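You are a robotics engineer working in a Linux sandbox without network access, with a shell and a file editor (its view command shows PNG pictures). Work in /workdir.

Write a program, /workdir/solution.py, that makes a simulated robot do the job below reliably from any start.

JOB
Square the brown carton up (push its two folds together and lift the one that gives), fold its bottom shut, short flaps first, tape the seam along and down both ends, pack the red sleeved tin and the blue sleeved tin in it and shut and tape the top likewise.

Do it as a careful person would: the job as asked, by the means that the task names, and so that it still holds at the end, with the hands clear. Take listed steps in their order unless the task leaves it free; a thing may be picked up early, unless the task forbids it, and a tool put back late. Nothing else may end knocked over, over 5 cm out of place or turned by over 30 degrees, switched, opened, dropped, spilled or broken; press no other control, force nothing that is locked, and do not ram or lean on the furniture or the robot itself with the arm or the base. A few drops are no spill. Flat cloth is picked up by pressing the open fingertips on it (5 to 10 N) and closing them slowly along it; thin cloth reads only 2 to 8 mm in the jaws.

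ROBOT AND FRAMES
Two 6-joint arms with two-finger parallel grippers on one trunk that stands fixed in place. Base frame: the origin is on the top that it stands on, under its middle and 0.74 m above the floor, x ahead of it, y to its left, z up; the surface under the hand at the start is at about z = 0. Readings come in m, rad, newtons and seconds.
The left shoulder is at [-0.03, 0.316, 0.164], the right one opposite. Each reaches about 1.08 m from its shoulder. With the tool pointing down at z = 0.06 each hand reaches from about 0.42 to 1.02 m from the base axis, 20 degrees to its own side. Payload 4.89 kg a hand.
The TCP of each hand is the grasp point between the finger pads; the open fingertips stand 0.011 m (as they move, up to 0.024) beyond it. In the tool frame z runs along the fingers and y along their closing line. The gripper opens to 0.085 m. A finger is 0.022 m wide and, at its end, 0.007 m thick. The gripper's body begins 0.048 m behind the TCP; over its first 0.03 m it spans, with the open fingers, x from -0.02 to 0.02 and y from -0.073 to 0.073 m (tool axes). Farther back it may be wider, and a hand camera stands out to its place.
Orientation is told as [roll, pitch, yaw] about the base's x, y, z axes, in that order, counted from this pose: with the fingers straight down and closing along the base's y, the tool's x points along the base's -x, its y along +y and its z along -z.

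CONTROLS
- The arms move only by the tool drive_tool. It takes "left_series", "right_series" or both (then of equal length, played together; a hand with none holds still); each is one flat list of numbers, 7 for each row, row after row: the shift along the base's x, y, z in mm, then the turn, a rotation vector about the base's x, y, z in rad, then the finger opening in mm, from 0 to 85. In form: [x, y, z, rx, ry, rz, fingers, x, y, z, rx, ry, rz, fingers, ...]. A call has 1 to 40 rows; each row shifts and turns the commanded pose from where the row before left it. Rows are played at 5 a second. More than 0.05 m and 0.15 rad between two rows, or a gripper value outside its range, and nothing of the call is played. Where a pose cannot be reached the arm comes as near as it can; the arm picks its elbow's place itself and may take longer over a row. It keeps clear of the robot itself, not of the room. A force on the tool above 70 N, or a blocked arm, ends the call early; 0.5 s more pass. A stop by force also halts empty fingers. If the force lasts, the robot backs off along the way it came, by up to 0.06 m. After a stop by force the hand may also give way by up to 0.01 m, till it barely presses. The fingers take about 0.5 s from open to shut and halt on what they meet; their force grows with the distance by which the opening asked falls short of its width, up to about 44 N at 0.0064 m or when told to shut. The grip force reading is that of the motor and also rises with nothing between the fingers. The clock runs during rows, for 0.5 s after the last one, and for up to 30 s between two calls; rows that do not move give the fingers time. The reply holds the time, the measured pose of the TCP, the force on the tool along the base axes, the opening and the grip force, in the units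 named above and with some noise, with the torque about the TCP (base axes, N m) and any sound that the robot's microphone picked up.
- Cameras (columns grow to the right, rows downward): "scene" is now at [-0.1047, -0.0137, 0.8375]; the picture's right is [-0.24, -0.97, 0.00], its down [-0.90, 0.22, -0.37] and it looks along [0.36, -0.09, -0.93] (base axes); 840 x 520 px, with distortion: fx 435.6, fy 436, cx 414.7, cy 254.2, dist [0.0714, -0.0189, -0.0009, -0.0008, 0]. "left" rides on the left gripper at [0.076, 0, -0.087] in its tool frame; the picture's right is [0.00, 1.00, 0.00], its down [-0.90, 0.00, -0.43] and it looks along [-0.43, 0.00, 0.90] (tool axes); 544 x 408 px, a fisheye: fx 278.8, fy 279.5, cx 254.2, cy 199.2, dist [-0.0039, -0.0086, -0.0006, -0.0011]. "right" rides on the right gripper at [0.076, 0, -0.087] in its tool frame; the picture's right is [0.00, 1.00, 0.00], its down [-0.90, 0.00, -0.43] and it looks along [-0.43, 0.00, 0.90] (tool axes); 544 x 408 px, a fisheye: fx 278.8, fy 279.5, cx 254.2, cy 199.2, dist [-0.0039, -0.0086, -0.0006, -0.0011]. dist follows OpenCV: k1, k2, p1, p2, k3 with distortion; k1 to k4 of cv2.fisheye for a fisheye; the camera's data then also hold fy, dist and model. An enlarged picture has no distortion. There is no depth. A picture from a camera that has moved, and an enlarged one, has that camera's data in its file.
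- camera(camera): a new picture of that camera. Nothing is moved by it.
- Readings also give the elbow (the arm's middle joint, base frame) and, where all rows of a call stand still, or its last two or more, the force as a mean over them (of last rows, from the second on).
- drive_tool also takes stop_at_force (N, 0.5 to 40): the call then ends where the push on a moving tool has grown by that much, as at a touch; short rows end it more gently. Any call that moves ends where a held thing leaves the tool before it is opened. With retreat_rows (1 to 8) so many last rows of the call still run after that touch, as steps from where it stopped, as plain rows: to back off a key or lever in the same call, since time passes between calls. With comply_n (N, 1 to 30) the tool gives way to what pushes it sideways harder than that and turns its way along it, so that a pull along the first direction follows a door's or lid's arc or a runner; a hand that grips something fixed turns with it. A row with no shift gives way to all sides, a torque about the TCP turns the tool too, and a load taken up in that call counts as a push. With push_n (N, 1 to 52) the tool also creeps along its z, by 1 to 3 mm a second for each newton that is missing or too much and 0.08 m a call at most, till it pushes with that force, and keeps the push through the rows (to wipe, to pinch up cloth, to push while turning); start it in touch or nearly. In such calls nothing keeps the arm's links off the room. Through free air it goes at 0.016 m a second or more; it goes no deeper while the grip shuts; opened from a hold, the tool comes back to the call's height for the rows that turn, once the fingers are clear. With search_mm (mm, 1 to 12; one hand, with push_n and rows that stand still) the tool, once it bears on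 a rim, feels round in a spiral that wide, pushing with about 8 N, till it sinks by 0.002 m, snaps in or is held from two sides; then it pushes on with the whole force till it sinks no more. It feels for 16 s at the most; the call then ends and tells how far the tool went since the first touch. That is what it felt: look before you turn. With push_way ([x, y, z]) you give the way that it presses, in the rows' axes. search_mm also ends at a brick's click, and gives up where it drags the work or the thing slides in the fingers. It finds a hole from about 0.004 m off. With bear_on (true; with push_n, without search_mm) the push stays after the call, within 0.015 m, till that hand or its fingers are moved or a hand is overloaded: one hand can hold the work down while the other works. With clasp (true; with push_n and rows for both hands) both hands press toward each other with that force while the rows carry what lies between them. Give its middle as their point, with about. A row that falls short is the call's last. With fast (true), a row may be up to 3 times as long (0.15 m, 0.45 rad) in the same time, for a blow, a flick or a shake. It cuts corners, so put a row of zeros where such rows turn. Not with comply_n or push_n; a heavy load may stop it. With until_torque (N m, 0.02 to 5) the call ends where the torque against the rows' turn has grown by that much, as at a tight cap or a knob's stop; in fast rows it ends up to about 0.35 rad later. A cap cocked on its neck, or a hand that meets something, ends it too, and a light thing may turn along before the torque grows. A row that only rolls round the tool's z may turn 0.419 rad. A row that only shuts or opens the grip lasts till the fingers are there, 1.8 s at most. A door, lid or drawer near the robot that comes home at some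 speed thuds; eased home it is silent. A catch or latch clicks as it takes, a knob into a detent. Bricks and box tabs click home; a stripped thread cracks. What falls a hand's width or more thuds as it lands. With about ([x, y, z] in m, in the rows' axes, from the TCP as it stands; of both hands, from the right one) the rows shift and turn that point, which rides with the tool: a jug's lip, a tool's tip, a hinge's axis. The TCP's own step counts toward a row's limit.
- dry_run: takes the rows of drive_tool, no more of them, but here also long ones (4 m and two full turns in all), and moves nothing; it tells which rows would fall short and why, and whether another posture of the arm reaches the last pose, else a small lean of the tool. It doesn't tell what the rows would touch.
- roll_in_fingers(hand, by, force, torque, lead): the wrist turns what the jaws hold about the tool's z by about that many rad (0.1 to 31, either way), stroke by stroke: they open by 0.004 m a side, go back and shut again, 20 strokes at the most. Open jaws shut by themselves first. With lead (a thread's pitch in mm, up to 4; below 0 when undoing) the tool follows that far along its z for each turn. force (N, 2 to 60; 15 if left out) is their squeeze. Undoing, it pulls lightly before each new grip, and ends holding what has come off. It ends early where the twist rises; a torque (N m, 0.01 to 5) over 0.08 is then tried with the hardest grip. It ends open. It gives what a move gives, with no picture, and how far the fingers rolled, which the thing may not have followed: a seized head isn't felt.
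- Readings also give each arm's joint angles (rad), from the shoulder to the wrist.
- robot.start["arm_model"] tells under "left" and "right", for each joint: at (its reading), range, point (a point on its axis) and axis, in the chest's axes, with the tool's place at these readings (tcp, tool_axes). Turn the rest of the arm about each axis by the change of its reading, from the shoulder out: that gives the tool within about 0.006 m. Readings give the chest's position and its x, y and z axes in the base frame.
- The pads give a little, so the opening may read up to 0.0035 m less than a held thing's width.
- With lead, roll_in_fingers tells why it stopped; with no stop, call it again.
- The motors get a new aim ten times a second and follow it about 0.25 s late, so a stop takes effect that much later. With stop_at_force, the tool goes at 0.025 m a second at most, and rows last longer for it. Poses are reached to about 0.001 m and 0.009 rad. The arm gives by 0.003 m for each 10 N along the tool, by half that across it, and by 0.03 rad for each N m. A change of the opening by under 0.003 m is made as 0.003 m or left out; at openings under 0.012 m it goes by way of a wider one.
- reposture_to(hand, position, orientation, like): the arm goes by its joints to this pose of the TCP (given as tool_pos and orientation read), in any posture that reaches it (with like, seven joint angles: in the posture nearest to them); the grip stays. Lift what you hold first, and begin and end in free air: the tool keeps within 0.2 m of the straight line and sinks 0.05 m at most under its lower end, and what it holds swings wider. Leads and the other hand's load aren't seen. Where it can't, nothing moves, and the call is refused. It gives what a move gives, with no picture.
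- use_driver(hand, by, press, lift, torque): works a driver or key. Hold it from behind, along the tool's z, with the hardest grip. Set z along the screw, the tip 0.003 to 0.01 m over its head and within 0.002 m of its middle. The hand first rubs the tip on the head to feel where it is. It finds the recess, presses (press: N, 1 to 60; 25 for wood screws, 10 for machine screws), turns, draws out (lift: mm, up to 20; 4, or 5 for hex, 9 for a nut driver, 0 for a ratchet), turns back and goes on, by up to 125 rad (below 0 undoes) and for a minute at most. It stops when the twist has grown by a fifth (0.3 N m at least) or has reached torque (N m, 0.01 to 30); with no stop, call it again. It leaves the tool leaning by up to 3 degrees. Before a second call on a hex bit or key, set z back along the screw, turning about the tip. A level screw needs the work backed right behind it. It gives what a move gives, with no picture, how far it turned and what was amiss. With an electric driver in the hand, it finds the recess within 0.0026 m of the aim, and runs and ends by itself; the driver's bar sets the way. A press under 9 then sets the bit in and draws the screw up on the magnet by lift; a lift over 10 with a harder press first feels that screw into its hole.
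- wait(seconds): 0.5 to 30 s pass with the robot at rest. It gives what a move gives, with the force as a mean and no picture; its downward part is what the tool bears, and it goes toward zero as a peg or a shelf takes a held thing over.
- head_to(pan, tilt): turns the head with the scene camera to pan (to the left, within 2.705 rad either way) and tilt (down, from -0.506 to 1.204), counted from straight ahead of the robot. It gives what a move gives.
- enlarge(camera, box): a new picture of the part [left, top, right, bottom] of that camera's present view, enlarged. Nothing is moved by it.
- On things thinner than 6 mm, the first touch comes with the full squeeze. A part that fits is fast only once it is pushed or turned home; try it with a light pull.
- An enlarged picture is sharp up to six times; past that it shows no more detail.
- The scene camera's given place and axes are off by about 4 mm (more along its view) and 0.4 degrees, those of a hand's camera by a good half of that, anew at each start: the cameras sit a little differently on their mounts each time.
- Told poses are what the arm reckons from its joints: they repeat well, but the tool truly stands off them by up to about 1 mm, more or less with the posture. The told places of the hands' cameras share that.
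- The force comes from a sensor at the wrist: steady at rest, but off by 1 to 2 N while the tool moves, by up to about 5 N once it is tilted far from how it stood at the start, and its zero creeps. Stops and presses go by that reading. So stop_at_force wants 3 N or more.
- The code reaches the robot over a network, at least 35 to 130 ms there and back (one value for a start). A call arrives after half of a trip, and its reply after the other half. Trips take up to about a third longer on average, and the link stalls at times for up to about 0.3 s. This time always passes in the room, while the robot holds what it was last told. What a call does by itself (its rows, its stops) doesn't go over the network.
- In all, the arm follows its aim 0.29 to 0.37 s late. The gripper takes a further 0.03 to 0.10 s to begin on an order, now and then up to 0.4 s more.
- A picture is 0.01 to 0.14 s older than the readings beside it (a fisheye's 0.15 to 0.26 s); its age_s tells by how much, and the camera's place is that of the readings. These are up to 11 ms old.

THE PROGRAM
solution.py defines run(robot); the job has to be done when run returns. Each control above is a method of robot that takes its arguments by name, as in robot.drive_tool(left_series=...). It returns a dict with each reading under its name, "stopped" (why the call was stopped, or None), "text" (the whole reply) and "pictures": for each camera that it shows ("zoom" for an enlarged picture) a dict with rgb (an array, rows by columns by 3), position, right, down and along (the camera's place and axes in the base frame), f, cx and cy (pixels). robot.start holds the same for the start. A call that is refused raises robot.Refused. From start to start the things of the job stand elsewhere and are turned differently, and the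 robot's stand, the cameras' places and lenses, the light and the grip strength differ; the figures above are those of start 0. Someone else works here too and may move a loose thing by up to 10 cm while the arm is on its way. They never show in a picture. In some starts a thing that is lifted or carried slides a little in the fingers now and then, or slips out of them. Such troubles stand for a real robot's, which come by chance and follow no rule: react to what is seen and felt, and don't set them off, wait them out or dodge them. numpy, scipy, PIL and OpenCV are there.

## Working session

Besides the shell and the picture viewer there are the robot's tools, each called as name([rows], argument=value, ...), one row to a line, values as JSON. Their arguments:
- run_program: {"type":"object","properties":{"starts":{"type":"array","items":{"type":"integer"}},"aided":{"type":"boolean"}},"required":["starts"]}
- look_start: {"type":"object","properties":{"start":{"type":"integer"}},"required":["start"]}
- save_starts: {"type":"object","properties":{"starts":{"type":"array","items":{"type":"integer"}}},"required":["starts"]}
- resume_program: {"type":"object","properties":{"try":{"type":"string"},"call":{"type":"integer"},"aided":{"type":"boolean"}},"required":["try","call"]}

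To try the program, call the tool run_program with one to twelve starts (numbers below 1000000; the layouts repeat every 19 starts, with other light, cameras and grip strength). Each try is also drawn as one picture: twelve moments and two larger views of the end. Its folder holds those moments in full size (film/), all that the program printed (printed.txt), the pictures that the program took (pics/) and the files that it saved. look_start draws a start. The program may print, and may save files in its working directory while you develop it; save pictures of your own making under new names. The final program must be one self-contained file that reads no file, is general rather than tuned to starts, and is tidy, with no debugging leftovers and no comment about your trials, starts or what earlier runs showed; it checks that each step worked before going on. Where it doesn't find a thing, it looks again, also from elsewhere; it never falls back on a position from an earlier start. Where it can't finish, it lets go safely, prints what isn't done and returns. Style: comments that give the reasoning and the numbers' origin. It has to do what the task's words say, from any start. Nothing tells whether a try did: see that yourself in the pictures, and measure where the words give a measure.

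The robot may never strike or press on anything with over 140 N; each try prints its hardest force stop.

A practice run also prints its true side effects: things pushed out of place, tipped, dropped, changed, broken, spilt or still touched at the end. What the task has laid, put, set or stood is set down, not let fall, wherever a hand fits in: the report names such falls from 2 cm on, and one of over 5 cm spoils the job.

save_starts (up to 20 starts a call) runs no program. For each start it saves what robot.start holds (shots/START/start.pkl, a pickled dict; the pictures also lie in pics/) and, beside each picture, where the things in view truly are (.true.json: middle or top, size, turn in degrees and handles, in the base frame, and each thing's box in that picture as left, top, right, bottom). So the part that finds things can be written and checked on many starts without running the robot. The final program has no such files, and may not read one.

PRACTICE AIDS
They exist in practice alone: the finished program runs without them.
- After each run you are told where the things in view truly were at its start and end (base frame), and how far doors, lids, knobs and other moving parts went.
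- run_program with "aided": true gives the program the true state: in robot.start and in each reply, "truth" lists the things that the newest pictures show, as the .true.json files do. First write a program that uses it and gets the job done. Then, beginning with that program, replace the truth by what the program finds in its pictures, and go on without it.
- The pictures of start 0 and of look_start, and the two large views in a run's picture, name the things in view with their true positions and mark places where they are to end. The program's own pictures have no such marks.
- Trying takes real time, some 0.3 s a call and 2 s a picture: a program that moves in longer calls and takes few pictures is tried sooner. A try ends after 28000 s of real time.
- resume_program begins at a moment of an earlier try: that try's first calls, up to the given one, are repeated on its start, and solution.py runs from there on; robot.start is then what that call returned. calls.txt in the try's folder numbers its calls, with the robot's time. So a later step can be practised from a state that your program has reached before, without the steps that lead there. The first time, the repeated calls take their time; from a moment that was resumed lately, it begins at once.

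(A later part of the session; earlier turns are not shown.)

```bash
cd /workdir; sed -n 420,780p src/e_job.py
```

```text
            move, = self.best(self.cell.arms, moves_of, "to take the box by a flap")[1]
        self.moving(move, way, footprint(-OUTER[0], OUTER[0], OUTER[1]), "box")
        return move

    def spreading(self, box):
        """Both hands' moves that bend a long flap outward each, from inside."""
        def moves(outward):
            found = []
            for lean, aside, camera in product((20, 10, 30), (0, 15, -15), (outward, -outward)):
                rotation = turn(Y, aside) @ leaning(outward, lean, camera)
                inside, out = (box.ground() @ touching(outward * far + Z * (box.top() + 0.05), rotation, SHUT, outward) for far in (0.05, 0.096))
                found.append(Move([raised(inside, 0.06), inside, out, inside, raised(inside, 0.06)]))
            return found

        with self.supposing(box=box.walls()):
            return self.cell.choose_pair(moves(Y), SHUT, moves(-Y), SHUT, "box")

    def short_folding(self, box):
        """Both hands' moves that fold a short flap each, so that their pushes cancel."""
        ground, top = box.ground(), box.top()

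        def moves(outward):
            hinge, found = outward * INNER[0] + Z * (top - 2 * CARD), []
            for lean, aside, camera in product((20, 10, 30), (0, 10, -10), (1, -1)):
                rotation = turn(X, aside) @ leaning(outward, lean, camera * outward)
                poses = [flap_hand(ground, hinge, outward, rotation, angle) for angle in (-20, *sweep(0, 120, 10), 90, 50)]
                found.append(Move([raised(poses[0], 0.05), *poses, raised(poses[-1], 0.06)]))
            return found

        with self.supposing(box=box.body(*[([0, side * INNER[1], top], [INNER[0], CARD, FLAP]) for side in (1, -1)])):
            return self.cell.choose_pair(moves(X), SHUT, moves(-X), SHUT, "box")

    def long_folding(self, box):
        """The moves that turn one long flap by its corner, hold the short ones down meanwhile, and shut each long one."""
        ground, top = box.ground(), box.top()

        def shutting(outward):
            hinge, found = outward * INNER[1] + Z * (top - CARD), []
            for lean, aside, camera in product((35, 25, 45), (0, 20, -20), (outward, -outward, X, -X)):
                rotation = turn(Y, aside) @ leaning(outward, lean, camera)
                poses = [flap_hand(ground, hinge, outward, rotation, angle) for angle in (-20, *sweep(-5, 93, 10), 60, 30)]
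                found.append(Move([pose(ground[:3, :3] @ outward * 0.03 + Z * 0.03) @ poses[0], *poses, raised(poses[-1], 0.06)]))
            return found

        (crease, folded), pinches = box.long_flap(1), []
        for grip in corner_grips(1):
            poses = [crease @ pose(0 * Z, turn(X, angle)) @ grip for angle in (*np.linspace(folded, 48, 7), 32, 18)]
            pinches.append(Move([drawn_back(poses[0], 0.06), *poses, drawn_back(poses[-1], 0.06)]))
        holds = [ground @ touching(np.array([0, -0.03, top - 2 * CARD]), leaning(-Y, lean, camera * Y), OPEN, -Z)
                 for lean, camera in product((0, 5), (-1, 1))]
        with self.supposing(box=box.body(*[([0, side * INNER[1], top], [INNER[0], CARD, FLAP]) for side in (1, -1)])):
            pinch, hold = self.cell.choose_pair(pinches, 0.03, [Move([raised(hold, 0.11), hold]) for hold in holds], OPEN, "box")
        with self.supposing(box=box.body()):
            right = self.cell.choose(self.right, shutting(-Y), SHUT, work="box", beside=pinch.balls[-4:])
            return pinch, hold, right, self.cell.choose(self.left, shutting(Y), SHUT, work="box", beside=right.balls[-4:])

    def taping(self, box, grip=TAPING_GRIP):
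        """The outline of the left hand's move with the gun, and the right hand's holds ahead of it and behind it."""
        def holds(places, yaws):
            """The open hand across the seam, a fingertip on each long flap."""
            tools = [box.ground() @ touching(np.array([at, 0, box.top()]), turn(Z, yaw) @ leaning(X, lean, camera * X), 0.065, -Z)
                     for at, yaw, lean, camera in product(places, yaws, (40, 25, 55, 10), (1, -1))]
            return [Move([raised(tool, 0.07), tool]) for tool in tools]

        with self.supposing(without=["gun"], box=box.body()):
            taper = self.cell.choose(self.left, [Move(taping_outline(box, grip))], HANDLE_WIDTH, load_of("gun", grip), "box")
            ahead = self.cell.choose(self.right, holds((0.05, 0.07, 0.03), (-20, -35, 0, -50)), 0.065, work="box", beside=taper.balls[:5])
            behind = self.cell.choose(self.right, holds((-0.075, -0.06), (180, 165, 195, 150, 210)), 0.065, work="box", beside=taper.balls[5:])
        return taper, ahead, behind

    def peeking(self, box):
        """A move of the left hand to where its camera sees the box's far end wall."""
        moves = [Move([box.ground() @ pose([out, 0, box.top() + up], leaning(X, lean, camera * X))])
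                 for out, up, lean, camera in product((0.19, 0.16), (0.04, 0.08), (45, 30, 15), (1, -1))]
        return self.cell.choose(self.left, moves, self.left.opening)

    def packing(self, box, corner):
        """The left hand's move that lays a tin lengthwise in one of two opposite corners, and then pushes it to the wall.

        The knuckles have only 7 mm to either side in the box (14 mm with shut fingers), so the hand goes
        in along its middle and then swings about them. Two fingers do not fit beside two tins, so the
        tins lie staggered and are held near their outer ends.
        """
        ground = box.ground() @ on_table(0, 0, 90 + 90 * corner)
        tool, rim = pose(Z * 2 * CARD) @ PACKING_GRIPS[0], box.top() - CARD + FLAP
        knuckles = drawn_back(tool, 0.095)[:3, 3]
        poses = [ground @ pose([-out, aside, height]) @ placed(knuckles, knuckles, turn(X, swing)) @ tool for out, aside, swing, height in (
            (0.02, 0, 0, rim + 0.03), (0.02, 0, 0, 0.074), (0.035, 0.003, 11, 0.062), (0.035, 0.003, 11, 0.003),
            (0.02, -0.007, -12, 0.074), (0.02, -0.007, -12, 0.014), (0.02, 0.001, 5, 0.014))]
        with self.supposing(box=box.walls()):
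            return self.cell.choose(self.left, [Move(poses)], 2 * TIN[1], work="box")


# -------------------------------------------------------------------------------------------- job

TRIES = 6   # for each action of a step


class Job:
    """The steps of the job, and where the things are believed to be."""

    def __init__(self, robot):
        self.cell = Cell(robot)
        self.eyes, self.plan = Eyes(self.cell), Planner(self.cell)
        self.left, self.right = self.cell.arms
        self.places = {}       # of the things that lie on the table
        self.parked = {}       # where the tins are out of the way
        self.held = {}         # for a hand's side: the name of what it holds, its grip, and where that lay
        self.packed = set()
        self.box = None        # once the carton has been opened
        self.shapes = []       # what else may have become of the box since it was last seen
        self.squaring_site = self.rolling_site = self.taping_site = self.turning_site = self.sense = None
        self.reserved = {}     # for each loose thing, the balls of the planned moves that it had better be clear of
        self.homes = {}        # where each lay when it was first taken
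        self.shoved = False
        self.flaps_clear = {}  # for each end of the box, where that is known better than by sight

    # ---- keeping track

    def set_place(self, name, place):
        self.places[name] = place
        self.cell.blocks[name] = blocks_of(name, place)

    def forget(self, name):
        self.places.pop(name, None)
        self.cell.blocks.pop(name, None)

    def set_box(self, box, *shapes):
        self.box, self.shapes = box, list(shapes)
        self.cell.blocks["box"] = box.blocks() if box else []

    @staticmethod
    def holds(arm, name):
        return WIDTHS[name][0] < arm.width < WIDTHS[name][1]

    def home(self, name):
        return self.homes.get(name, self.places[name])

    def missing(self):
        return [name for name in BALLS if name not in self.places and name not in self.packed]

    def look_around(self):
        """Take the arms out of the way and see where everything is now."""
        if set(self.missing()) & set(TINS) and self.box and self.box.upper_end == 1:
            self.cell.travel(self.left, self.plan.packing(self.box, 1).poses[0], OPEN)
            self.packed |= self.eyes.tins_in(self.box, self.left)
        picture = self.eyes.look()
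        if self.box and "carton" in self.places:   # has it opened?
            box, score = find_box(picture, [self.box, *self.shapes], self.cell.clutter)
            if score > BOX_FOUND + 0.05 and box.angle > 15:
                self.forget("carton")
            self.set_box(None if "carton" in self.places else box)
        lost = self.missing()
        for name in sorted(self.places, key=lambda name: name != "gun"):
            place, score = find_again(picture, name, self.places)
            if score > FOUND:   # else it is hidden, and a hand's camera will check before it is taken
                self.set_place(name, self.eyes.flat_carton(place) if name == "carton" else place)
            elif name == "carton":
                lost.append(name)
        if self.box:
            self.look_at_box(picture)
        for name, place in self.eyes.find_things(lost, self.places)[0].items() if lost else ():
            self.set_place(name, place)

    def look_at_box(self, picture):
        box, close_up = self.eyes.box(picture, [self.box, *self.shapes])
        self.set_box(box)
        if box.flat_ends != box.shut and shows_tape(close_up, box, -1, 0):
            with suppress(Trouble):   # without room for a look at the far wall, the rest has to do
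                self.cell.begin(self.plan.peeking(box))
                if not shows_tape(self.eyes.hand_picture(self.left), box, 1):
                    return
            self.set_box(Box(box.frame, box.flat_ends))

    def notice_move(self):
        """Look past the arms whether the carton has been moved. If so, note where it seems to be."""
        picture = self.eyes.glance()
        if self.box:
            box, score = find_box(picture, [self.box, *self.shapes], self.cell.clutter, BOX_PLAIN)
            if score > BOX_FOUND + 0.05 and not is_near(box.frame, self.box.frame, 0.016, 7):
                self.set_box(box, self.box, *self.shapes)
                return True
        else:
            place, score = find_again(picture, "carton", self.places)
            if score > FOUND and not is_near(place, self.places["carton"], 0.012, 4):
                self.set_place("carton", place)
                return True

    def check_in_place(self):
        """Someone may have moved the carton while the arms were on their way."""
        self.eyes.check("carton", self.box.frame if self.box else self.places["carton"], self.notice_move)

    def let_go(self):
        """After a mishap: free the hands, and set down what one of them still holds."""
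        cell = self.cell
        for arm in cell.arms:
            arm.aim = arm.tool
            if arm.side not in self.held or not self.holds(arm, self.held[arm.side][0]):
                self.open(arm, min(arm.width + 0.016, OPEN))
        self.notice_move()
        cell.withdraw()
        for arm in [arm for arm in cell.arms if arm.side in self.held]:
            name, grip, origin = self.held[arm.side]
            spots = shifted(origin, np.array(sorted(product(sweep(-0.12, 0.12, 0.02), sweep(-0.12, 0.12, 0.02), [0]), key=np.linalg.norm)))
            room = np.minimum(self.plan.floor_room(spots, BALLS[name]), self.plan.handling(arm, name, spots, grip))
            self.put(arm, spots[np.minimum(room, 0.004).argmax()])

    # ---- loose things

    def pick(self, arm, name, grips):
        """Grip a loose thing by the best of the grips."""
        cell, place = self.cell, self.places[name]
        move = cell.choose(arm, [Move(reaching(place, grip), grip) for grip in grips], JAWS[name], work=name)
        cell.begin(move)
        self.forget(name)   # it has to be searched for unless it shows here
        self.set_place(name, self.eyes.loose_thing(name, {**self.places, name: place}, arm))
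        if not is_near(self.places[name], place, 0.02, 12):
            raise Trouble(f"the {name} is not where it was")
        above, tool, _ = reaching(self.places[name], move.way)
        cell.drive({arm: [above, blend(above, tool, 0.4)]})
        cell.drive({arm: [tool]}, 0.006, guard=12)
        cell.grip(arm, SHUT)
        if not self.holds(arm, name):
            raise Trouble(f"the fingers missed the {name}")
        self.homes.setdefault(name, self.places[name])
        return move.way

    def lift(self, arm, name, grip):
        self.held[arm.side], arm.load = (name, grip, self.places[name]), load_of(name, grip)
        self.forget(name)
        self.cell.drive({arm: [raised(arm.aim, 0.05)]}, 0.015)

    def open(self, arm, opening):
        self.held.pop(arm.side, None)
        arm.load = NO_LOAD
        self.cell.grip(arm, opening)

    def leave(self, arm, name, place, grip):
        """Let go of a thing that is on the table, and take the hand off it."""
        self.open(arm, JAWS[name] if name == "gun" else arm.width + 0.016)
        self.set_place(name, place)
        self.cell.drive({arm: [lined_up(arm.aim, grip)]}, 0.025)

    def put(self, arm, place):
        """Set a held thing down on the table."""
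        name, grip, _ = self.held[arm.side]
        self.cell.travel(arm, raised(place @ grip, 0.05))
        self.cell.lower(arm, place @ grip, 15, 0.035)
        self.leave(arm, name, place, grip)

    def is_parked(self, name):
        return name in self.packed or name in self.parked and is_near(self.places[name], self.parked[name], 0.012, 10)

    def park_tins(self):
        """Move each tin that is in the way, or that the left hand cannot take as it has to for packing."""
        for name in sorted([name for name in TINS if not self.is_parked(name)], key=lambda name: -self.places[name][0, 3]):
            spots = self.plan.tin_spots(name, self.places[name], self.taping_site, self.reserved[name])
            if spots and not self.move_tin(name, spots):
                return self.drag(name, self.plan.freeing(name, self.places[name], TIN_GRIPS))
            self.parked[name] = self.places[name]

    def move_tin(self, name, spots):
        """Carry a tin to one of the spots, if a hand has room to grip it."""
        for grips in TIN_GRIPS, HIGH_GRIPS:
            try:
                move = self.plan.carrying(self.cell.arms, name, self.places[name], grips, spots)
            except Trouble:
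                continue
            spot, grip = move.way
            self.lift(move.arm, name, self.pick(move.arm, name, [grip]))
            self.put(move.arm, spot)
            return True

    def move_gun(self, move):
        """Take the gun to a spot, sliding it if there is a way: lifted flat, it pivots in a weak grip."""
        arm, (spot, grip) = move.arm, move.way
        self.pick(arm, "gun", [grip])
        way = self.plan.sliding(arm, self.places["gun"], grip, spot)
        if way:
            self.cell.drive({arm: way}, 0.015, 0.08)
            self.leave(arm, "gun", spot, grip)
        else:
            self.lift(arm, "gun", grip)
            arm.load = drooping(arm.load)
            self.put(arm, spot)

    def gun_is_at_hand(self):
        return self.plan.handling(self.left, "gun", [self.places["gun"]], TAPING_GRIP)[0] > 0.002

    def gun_is_home(self):
        return is_near(self.places["gun"], self.home("gun"), 0.03, 18)

    def gun_is_aside(self):
        return self.gun_is_home() or clear_of(self.reserved["gun"], "gun", self.places["gun"]) > 0

    def fetch_gun(self):
        """Lay the gun where the left hand can take it for taping; if it has fallen into a corner, draw it out first."""
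        try:
            move = self.plan.fetching(self.places["gun"], self.home("gun"), self.reserved["gun"])
        except Trouble:
            return self.drag("gun", self.plan.freeing("gun", self.places["gun"], GUN_GRIPS))
        self.move_gun(move)

    def return_gun(self):
        """Lay the gun back, as near to where it lay as an arm has room; by way of a handier spot if need be."""
        steps = sorted(product((0, 0.015, -0.015), (0, 0.015, -0.015), (0, 10, -10)), key=np.count_nonzero)
        try:
            move = self.plan.carrying(self.cell.arms, "gun", self.places["gun"], GUN_GRIPS, shifted(self.home("gun"), np.array(steps)))
        except Trouble:
            return self.fetch_gun()
        self.move_gun(move)

    # ---- making room

    def survey(self):
        for name, place in self.eyes.survey().items():
            self.set_place(name, place)

    def choose_sites(self):
        """Decide where each step is done. The tins are left out of that: they will make way."""
        plan, gun, flat = self.plan, self.places["gun"], self.places["carton"]
        with plan.supposing(without=["carton", *TINS]):
            self.taping_site, taping = plan.taping_site(gun)
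            (self.turning_site, self.sense), turning = plan.turning_site(self.taping_site)
            (self.squaring_site, slide), squaring = plan.squaring_site(flat, self.taping_site, plan.squaring_sites())
            if least_room(*squaring) < ENOUGH:   # search more finely round there
                nearby = shifted(self.squaring_site, np.array(list(product(sweep(-0.012, 0.012, 0.006), sweep(-0.012, 0.012, 0.006), sweep(-4, 4, 2)))))
                (self.squaring_site, slide), squaring = plan.squaring_site(flat, self.taping_site, nearby)
            self.rolling_site = lying_box(self.squaring_site @ pose(X * slide))
            self.reserved["gun"] = swept(*taping[:-1], *turning)
            with plan.supposing(box=upside_down(self.taping_site).roofed()):
                fetching = plan.fetching(gun, gun, self.reserved["gun"])
        self.reserved.update(dict.fromkeys(TINS, swept(*taping[:-1], *turning, *squaring, fetching)))

    @staticmethod
    def will_do(place, site, moves_of):
        """Whether a place has room for the moves that are to be made there; at the site itself any room has to do."""
        with suppress(Trouble):
            return least_room(*moves_of()) > (0 if is_at(place, site) else 0.006)

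    def carton_is_placed(self):
        flat = self.places.get("carton")
        return self.box or self.will_do(flat, self.squaring_site, lambda: self.plan.squaring_site(flat, self.taping_site)[1])

    def drag_carton(self):
        self.drag("carton", self.plan.dragging(self.places["carton"], self.squaring_site))

    def drag(self, name, move):
        """Press the fingertips on a thing and draw it over the table; rubber holds better on it than wood does."""
        cell, arm, poses = self.cell, move.arm, move.poses
        cell.begin(move)
        self.check_in_place()
        unloaded = arm.force
        cell.lower(arm, raised(poses[1], 0.002), 12)
        cell.press(arm, -Z, 18, 0.0003, unloaded)
        sunk = arm.aim[2, 3] - poses[1][2, 3]
        self.set_place(name, move.way)
        cell.drive({arm: [raised(tool, sunk) for tool in poses[1:-1]]}, 0.012, 0.05, settle=True)
        cell.drive({arm: poses[-1:]}, 0.02)

    def box_is_placed(self, moves_of):
```

```bash
cd /workdir; sed -n 780,1115p src/e_job.py
```

```text
    def box_is_placed(self, moves_of):
        ground = self.box.ground()
        return is_near(ground, self.taping_site, 0.025, 10) and self.will_do(ground, self.taping_site, lambda: moves_of(self.box))

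    def steer(self):
        """Slide the standing box to the taping site, or half way there if no hand has room for all of it."""
        cell, box, goal = self.cell, self.box, self.taping_site
        if box.upper_end in box.flat_ends:   # no flap stands up to take it by
            return self.clasp(self.plan.rolling(box, Y, 0, goal))
        try:
            move = self.plan.steering(box, goal)
        except Trouble:
            goal = blend(box.ground(), goal, 0.5)
            move = self.plan.steering(box, goal)
        cell.begin(move)
        self.check_in_place()
        self.pinch(move)
        self.set_box(box.but(frame=goal @ inverse(box.ground()) @ box.frame), box)
        cell.play([move], 2, -1, 0.01, 0.06)
        cell.grip(move.arm, 0.02)
        cell.play([move], -1, None, 0.02)

    def pinch(self, move):
        """Go to a move's second pose and grip a flap there; in two steps, so that the box is not jerked."""
        self.cell.play([move], 1, 2, 0.008, guard=6)
        self.cell.grip(move.arm, 0.012)
        self.cell.grip(move.arm, SHUT)
        if not 0.001 < move.arm.width < 0.007:
            raise Trouble("the fingers missed the flap")

    # ---- squaring and turning

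    def square(self):
        """Push the folds together, lift the one that gives, and fold it past square so that it stays."""
        cell, left, right = self.cell, self.left, self.right
        flat, first = (self.box.frame @ inverse(lying_box(np.eye(4)).frame), self.box.angle) if self.box else (self.places["carton"], 2)
        slide = 0 if self.box else self.plan.squaring_site(flat, self.taping_site)[0][1]   # a carton that has stayed half open is finished where it is
        slid = flat @ pose(X * slide)

        def arc(frame, start, end, gap, lift):
            return [giving_fold_hand(frame, angle, gap, lift) for angle in sweep(start, end, 5)]

        fixed, giving = self.plan.together(*self.plan.squaring(flat, slide, first))
        cell.begin(fixed, giving)
        self.check_in_place()
        cell.drive({left: [fixed_fold_hand(flat, 0.012)], right: arc(flat, first, first, 0.012, -0.0007)}, 0.008, guard=15, settle=True)
        unloaded, box = right.force, lying_box(slid)
        self.set_box(box, *[box.but(angle=angle) for angle in range(84, 10, -6)])
        cell.drive({left: [fixed_fold_hand(flat, -0.002)], right: arc(flat, first, first, -0.002, -0.0007)}, 0.002, settle=True)
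        if first < 15:   # from about 12 N on, the fold rises with the fingertips
            cell.press(right, -flat[:3, 0], 16, 0.0004, unloaded)
            squeeze = (right.aim - giving_fold_hand(flat, first, 0, -0.0007))[:3, 3] @ flat[:3, 0]
            cell.drive({right: arc(flat, first, 15, squeeze, -0.0007)}, 0.003, settle=True)
            if (right.force - unloaded) @ flat[:3, 0] < 5:
                raise Trouble("the fingertips slipped off the fold")
        start = np.clip(first, 30, 75)
        cell.drive({right: arc(flat, start, max(start, 60), -0.002, 0.001)}, 0.008)
        cell.drive({left: [fixed_fold_hand(slid, -0.002)], right: [pose((slid - flat)[:3, 3]) @ right.aim]}, 0.008)
        # The left fingers lean out of the rising wall's way; then the right ones, which now sit in the
        # notch of their fold, hold the box down alone.
        cell.drive({left: [fixed_fold_hand(slid, 0.003, 0.0095, 25)], right: arc(slid, max(start, 65), 90, 0, -0.001)}, 0.012)
        cell.drive({right: arc(slid, 90, 90, 0, -0.005)}, 0.002)
        cell.drive({left: [fixed_fold_hand(slid, 0.015, 0.012, 25), *fixed.poses[-2:]]}, 0.015)
        cell.fold_back(left)
        # The creases spring back by about 45 degrees, less the longer they are held.
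        cell.drive({right: [giving_fold_hand(slid, angle, 0, -0.004 * (135 - angle) / 45) for angle in sweep(95, 135, 5)]}, 0.01)
        cell.wait(5)
        cell.drive({right: arc(slid, 130, 80, 0, 0.001) + arc(slid, 80, 80, 0.02, 0.04)}, 0.012)

    def roll(self, axis, sense, start, end):
        """Roll the box a quarter turn, on its way to `end`; if there is more room for that, shift it to `start` first."""
        is_away = (np.abs(shift_to(self.box, axis, start)) > [0.012, 0.012, 5]).any()
        ways = [(sense, end), (0, start)][:1 + is_away]
        self.clasp(self.plan.best(ways, lambda way: self.plan.rolling(self.box, axis, *way), "to clasp the box")[1])

    def clasp(self, pair):
        """Take the box between both hands and carry it through their moves."""
        cell, box = self.cell, self.box
        cell.begin(*pair)
        self.check_in_place()
        cell.play(pair, 1, 2, 0.02, settle=True)
        turner = max(pair, key=lambda move: move.opening)
        arm, pivot = turner.arm, cell.other(turner.arm)
        outward = unit((turner.poses[1] - turner.poses[2])[:3, 3])
        unloaded, untwisted, apart_force = arm.force, arm.torque, arm.force - pivot.force
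        cell.play(pair, 2, 3, 0.003, settle=True)
        if (arm.force - pivot.force - apart_force) @ outward / 2 < 1.5:
            raise Trouble("the hands missed the box")
        # On one fingertip alone the box would lag far behind the turn, so the hand tilts until both bear.
        tips, axis, tilts = fingertip(arm.aim[:3, :3], turner.opening, -outward), np.cross(arm.aim[:3, 1], outward), []
        while len(tilts) < 8 and len(set(tilts)) < 2:
            push = arm.force - unloaded
            tipping = (arm.torque - untwisted - np.cross(arm.aim[:3, :3] @ tips, push)) @ axis
            if abs(tipping) < 0.04 + 0.012 * abs(push @ outward):   # 0.04 N m is the sensor's noise
                break
            tilts.append(0.7 * np.sign(tipping))
            cell.drive({arm: [placed(tips, apply(arm.aim, tips), turn(axis, tilts[-1]) @ arm.aim[:3, :3])]}, settle=True)
        turner.poses = list(turner.poses @ inverse(turner.poses[2]) @ arm.aim)
        self.set_box(box.but(frame=pair[0].way), box)
        for first, last, step in ((3, -3, 0.015), (-3, -1, 0.005), (-1, None, 0.02)):
            cell.play(pair, first, last, step)

    def stand_bottom_up(self):
        self.roll(X, -1, self.rolling_site.frame, half_way(self.rolling_site, self.taping_site))

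    def lay_on_end(self):
        self.roll(Y, self.sense * np.sign(self.box.frame[:3, 0] @ self.turning_site[:3, 0]), self.turning_site, self.turning_site)

    def stand_upright(self):
        self.roll(Y, np.sign(self.box.frame[2, 0]), self.turning_site, self.turning_site)

    # ---- flaps

    def long_flaps_are_clear(self):
        """A long flap that leans in by over 2 degrees is in the way of the short ones' corners."""
        return self.flaps_clear.get(self.box.upper_end, max(self.box.folded[2:]) < 2)

    def spread_long_flaps(self):
        """Bend the long flaps out by 20 degrees; they spring back to about 6."""
        cell, box, pair = self.cell, self.box, self.plan.spreading(self.box)
        cell.begin(*pair)
        self.check_in_place()
        cell.play(pair, 1, 2, 0.008, guard=6)
        self.set_box(box.but(folded=box.folded[:2] + (-6, -6)))
        cell.play(pair, 2, None, 0.008, guard=15)
        self.flaps_clear[box.upper_end] = True

    def fold_short_flaps(self):
        """Fold the short flaps well past flat; they spring back to about 65 degrees."""
        cell, box, pair = self.cell, self.box, self.plan.short_folding(self.box)
        cell.begin(*pair)
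        self.check_in_place()
        cell.play(pair, 1, 2, 0.008, guard=6)
        self.set_box(box.but(folded=(65, 65) + box.folded[2:]), box)
        self.flaps_clear[box.upper_end] = False   # if another try is needed, they were not
        cell.play(pair, 2, 4, 0.005, guard=9)   # a crease takes 4 N; further on, a flap may also rub along the long ones
        cell.play(pair, 4, -3, 0.005, guard=20)
        cell.wait(2)
        cell.play(pair, -3, None, 0.015)

    def fold_long_flaps(self):
        """Fold the long flaps over the short ones; they spring back to about 52 degrees.

        A long flap would jam on the edge of a short one that stands up, so the right hand holds both
        short flaps down until a long one covers them. Its crease takes more force than the table's
        friction holds, so the left hand pinches that flap and turns it, which also keeps the box in place.
        """
        cell, box, left, right = self.cell, self.box, self.left, self.right
        pinch, hold, first, second = self.plan.long_folding(box)
        cell.begin(pinch, hold)
        self.check_in_place()
        self.pinch(pinch)
        cell.drive({right: [raised(hold.poses[1], 0.045)]}, 0.02)
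        cell.lower(right, hold.poses[1], 15)
        self.shapes = [box.but(folded=box.folded[:2] + (52, 52))]
        cell.play([pinch], 2, -3, 0.006, 0.07)
        cell.play([hold], 0, 1, 0.02)
        for move in first, second:
            cell.begin(move, staying=cell.other(move.arm))
            unloaded = move.arm.force
            cell.play([move], 1, 2, 0.02)
            cell.play([move], 2, -3, 0.005, guard=15)
            cell.press(move.arm, -Z, 10, 0.0003, unloaded)
            if move is first:
                cell.play([pinch], -3, -1, 0.006, 0.07)
                cell.grip(left, 0.02)
                cell.play([pinch], -1, None, 0.015)
        cell.play([first, second], -3, None, 0.015)

    # ---- tape

    def tape(self):
        """One strip up the near end wall, along the seam and down the far end wall, cut there."""
        cell, box, left, right = self.cell, self.box, self.left, self.right
        ground, top, spot = box.ground(), box.top(), self.places["gun"]
        wall, over = OUTER[0] + ROLLER_RADIUS, top + ROLLER_RADIUS
        grip = self.pick(left, "gun", [TAPING_GRIP])
        self.lift(left, "gun", grip)

        def tool(along, height, tilt, push=0 * Z):
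            """The tool pose for the roller there, advanced by as much as arm and grip give under `push`."""
            gun = ground @ gun_pose(along, height, tilt)
            lever, push = apply(gun, ROLLER) - apply(gun, grip[:3, 3]), ground[:3, :3] @ push
            return pose(0.0003 * push + 0.04 * np.cross(np.cross(lever, push), lever)) @ gun @ grip

        def roller():
            return apply(inverse(ground) @ left.tool @ inverse(grip), ROLLER)

        def stroke(way, *stations):
            """Roll through stations (along, height, tilt, force), pressing that way; return the aim's last offset."""
            offset, direction = np.eye(4), ground[:3, :3] @ way
            for *where, force in stations:
                goal = tool(*where, force * way)
                cell.drive({left: [offset @ goal]}, 0.005, settle=True)
                cell.press(left, direction, force, (goal - tool(*where))[:3, 3] @ direction / force, unloaded)
                offset = pose((left.aim - goal)[:3, 3])
            return offset

        def hold_down(move):
            free = right.force
            cell.drive({right: [raised(move.poses[1], -0.004)]}, 0.008, settle=True)
            cell.press(right, -Z, 16, 0.0003, free)

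        # The gun goes to the box by the shortest way. That arm then hides the box from the head, so the
        # presses that follow have to tell whether it is still there.
        cell.travel(left, tool(-wall - 0.04, top - LEG, START_TILT))
        grip = self.eyes.grip_on_gun(left, grip)
        if not is_near(grip, TAPING_GRIP, 0.012, 10):   # farther, and the pads are no longer full on the handle
            raise Trouble("the gun has slid in the fingers")
        _, ahead, behind = self.plan.taping(box, grip)
        cell.begin(ahead, staying=left)
        hold_down(ahead)
        cell.drive({left: [tool(-wall - 0.015, top - LEG - 0.002, START_TILT)]}, 0.008, settle=True)
        self.shapes = [box.but(folded=box.folded[:2] + (angle, angle)) for angle in (90, 52)]
        unloaded, cell.heard = left.force, ""
        # The tape takes from 4 N on. The grip bears 0.9 N m, which sets the forces that go with each tilt.
        stroke(X, *[(-wall, top - depth, START_TILT, 5.7) for depth in (LEG + 0.002, 0.03, 0.006)])
        ground = ground @ pose(X * (roller()[0] + wall - 0.002))   # where the wall was felt; the pads gave 2 mm
        cell.drive({left: [tool(-wall + 0.009, over + 0.004, START_TILT), tool(-0.095, over + 0.004, START_TILT)]}, 0.003)
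        offset = stroke(-Z, (-0.095, over, START_TILT, 11), (-0.07, over, START_TILT + 5, 11))
        if "rip" not in cell.heard:
            raise Trouble("no tape is coming off the roll")
        grip = pose(-X * offset[2, 3]) @ grip   # the hand sits that much nearer the nose than it seemed
        cell.play([ahead], 0, 1, 0.02)
        cell.fold_back(right)
        offset = stroke(-Z, (-0.05, over, 16, 11), (-0.02, over, 24, 10), (0.02, over, 32, 9), (0.06, over, 40, 8))
        cell.blocks["box"] = box.body()
        cell.begin(behind, staying=left)
        hold_down(behind)
        # Pushed down on the edge, the roller would wedge there and shove the box, so it goes round it free.
        cell.drive({left: [offset @ tool(0.098, over, END_TILT, -7 * Z), tool(wall - 0.007, over - 0.003, END_TILT),
                           tool(wall + 0.002, over - 0.009, END_TILT), tool(wall + 0.007, top - 0.012, END_TILT)]}, 0.004, settle=True)
        unloaded = left.force   # the sensor's zero has shifted with the tilt
        offset = stroke(-X, (wall, top - 0.012, END_TILT, 3), *[(wall, top - depth, END_TILT, 5.7) for depth in (0.012, 0.03, LEG)])
        for tilt in sweep(46, CUT_TILT, 2):   # standing the gun up brings its blade to the tape
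            cell.drive({left: [offset @ tool(wall, top - LEG, tilt, -4.7 * X)]}, 0.005, 0.03)
            if "snap" in cell.heard:
                break
        cell.drive({left: [tool(wall + 0.03, top - LEG, tilt)]}, 0.008)
        cell.play([behind], 0, 1, 0.02)
        cell.blocks["box"] = box.blocks()
        self.put(left, spot)

    # ---- packing

    def pack(self, name, corner):
        """Lay a tin lengthwise in one half of the box."""
        cell, left = self.cell, self.left
        above, inside, aside, down = self.plan.packing(self.box, corner).poses[:4]
        self.lift(left, name, self.pick(left, name, PACKING_GRIPS))
        cell.travel(left, above)
        self.check_in_place()
        self.shoved = False   # if this tin finds no room, the other one is pushed once more
        cell.drive({left: [inside, aside]}, 0.008, 0.05, guard=8)
        cell.lower(left, down, 12)
        self.open(left, left.width + 0.008)
        cell.drive({left: [aside, inside, above]}, 0.015, 0.08)

    def shove(self):
        """Push the first tin to its wall with shut fingers, which makes room for the other one."""
        above, inside, _, _, *push = self.plan.packing(self.box, 1).poses
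        self.cell.travel(self.left, above, SHUT)
        self.check_in_place()
        self.cell.drive({self.left: [inside, *push]}, 0.008, 0.04, guard=10)
        self.cell.drive({self.left: [inside, above]}, 0.015, 0.08)
        self.shoved = True

    # ---- the whole

    def steps(self):
        """Each step's name and stages. A stage is a test and the action that makes it hold; the last one is the step itself."""
        tins = (lambda: all(map(self.is_parked, TINS))), self.park_tins
        gun_aside = self.gun_is_aside, self.return_gun

        def placed_for(moves_of):
            return partial(self.box_is_placed, moves_of), self.steer

        def closing(name, end):
            return [(f"fold the {name}'s short flaps", tins, gun_aside, placed_for(self.plan.closing),
                     (self.long_flaps_are_clear, self.spread_long_flaps), (lambda: min(self.box.folded[:2]) > 45, self.fold_short_flaps)),
                    (f"fold the {name}'s long flaps", tins, gun_aside, placed_for(self.plan.long_folding),
                     (lambda: min(self.box.folded[2:]) > 40, self.fold_long_flaps)),
                    (f"tape the {name}", tins, placed_for(self.plan.taping), (self.gun_is_at_hand, self.fetch_gun),
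                     (lambda: end in self.box.shut, self.tape))]

        def packing(name, corner, *stages):
            return (f"pack the {name}", tins, gun_aside, placed_for(lambda box: [self.plan.packing(box, corner)]), *stages,
                    (lambda: name in self.packed, partial(self.pack, name, corner)))

        return [("square the carton", tins, (self.carton_is_placed, self.drag_carton), (lambda: self.box and self.box.angle > 80, self.square)),
                ("stand it bottom up", tins, (lambda: self.box.upper_end == -1, self.stand_bottom_up)),
                *closing("bottom", -1),
                ("turn the box over", tins, gun_aside, (lambda: self.box.upper_end > -1, self.lay_on_end), (lambda: self.box.upper_end == 1, self.stand_upright)),
                packing("red tin", 1), packing("blue tin", -1, (lambda: self.shoved, self.shove)),
                *closing("top", 1),
                ("put the tape gun back", (self.gun_is_home, self.return_gun))]

    def accomplish(self, stages):
        """Act on the first stage that does not hold and look at the outcome, until the last one holds.

        A preparation that will not come right is left at that: the step may have room all the same.
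        """
        tries = Counter()
        while not stages[-1][0]():
            action = next((action for holds, action in stages if tries[action] < TRIES and not holds()), None)
            if action is None:
                raise Trouble(f"it did not work in {TRIES} tries")
            tries[action] += 1
            self.attempt(action)

    def attempt(self, action):
        """Act and look at the outcome. After a mishap in either, let go and look again."""
        for _ in range(TRIES):
            try:
                action()
                return self.look_around()
            except (Trouble, self.cell.robot.Refused) as trouble:
                print(f"Letting go and looking again: {trouble}.")
                action = self.let_go
        raise Trouble("the mishaps do not end")


def run(robot):
    job = Job(robot)
    steps = job.steps()
    try:
        job.survey()
        job.choose_sites()
        while steps:
            job.accomplish(steps[0][1:])
            print(f"Done: {steps.pop(0)[0]}.")
    except (Trouble, robot.Refused) as trouble:
        print(f"Giving up: {trouble}. Not done: {', '.join(step[0] for step in steps)}.")
        with suppress(Trouble, robot.Refused):
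            job.let_go()
            job.cell.fold_back(*job.cell.arms)
```

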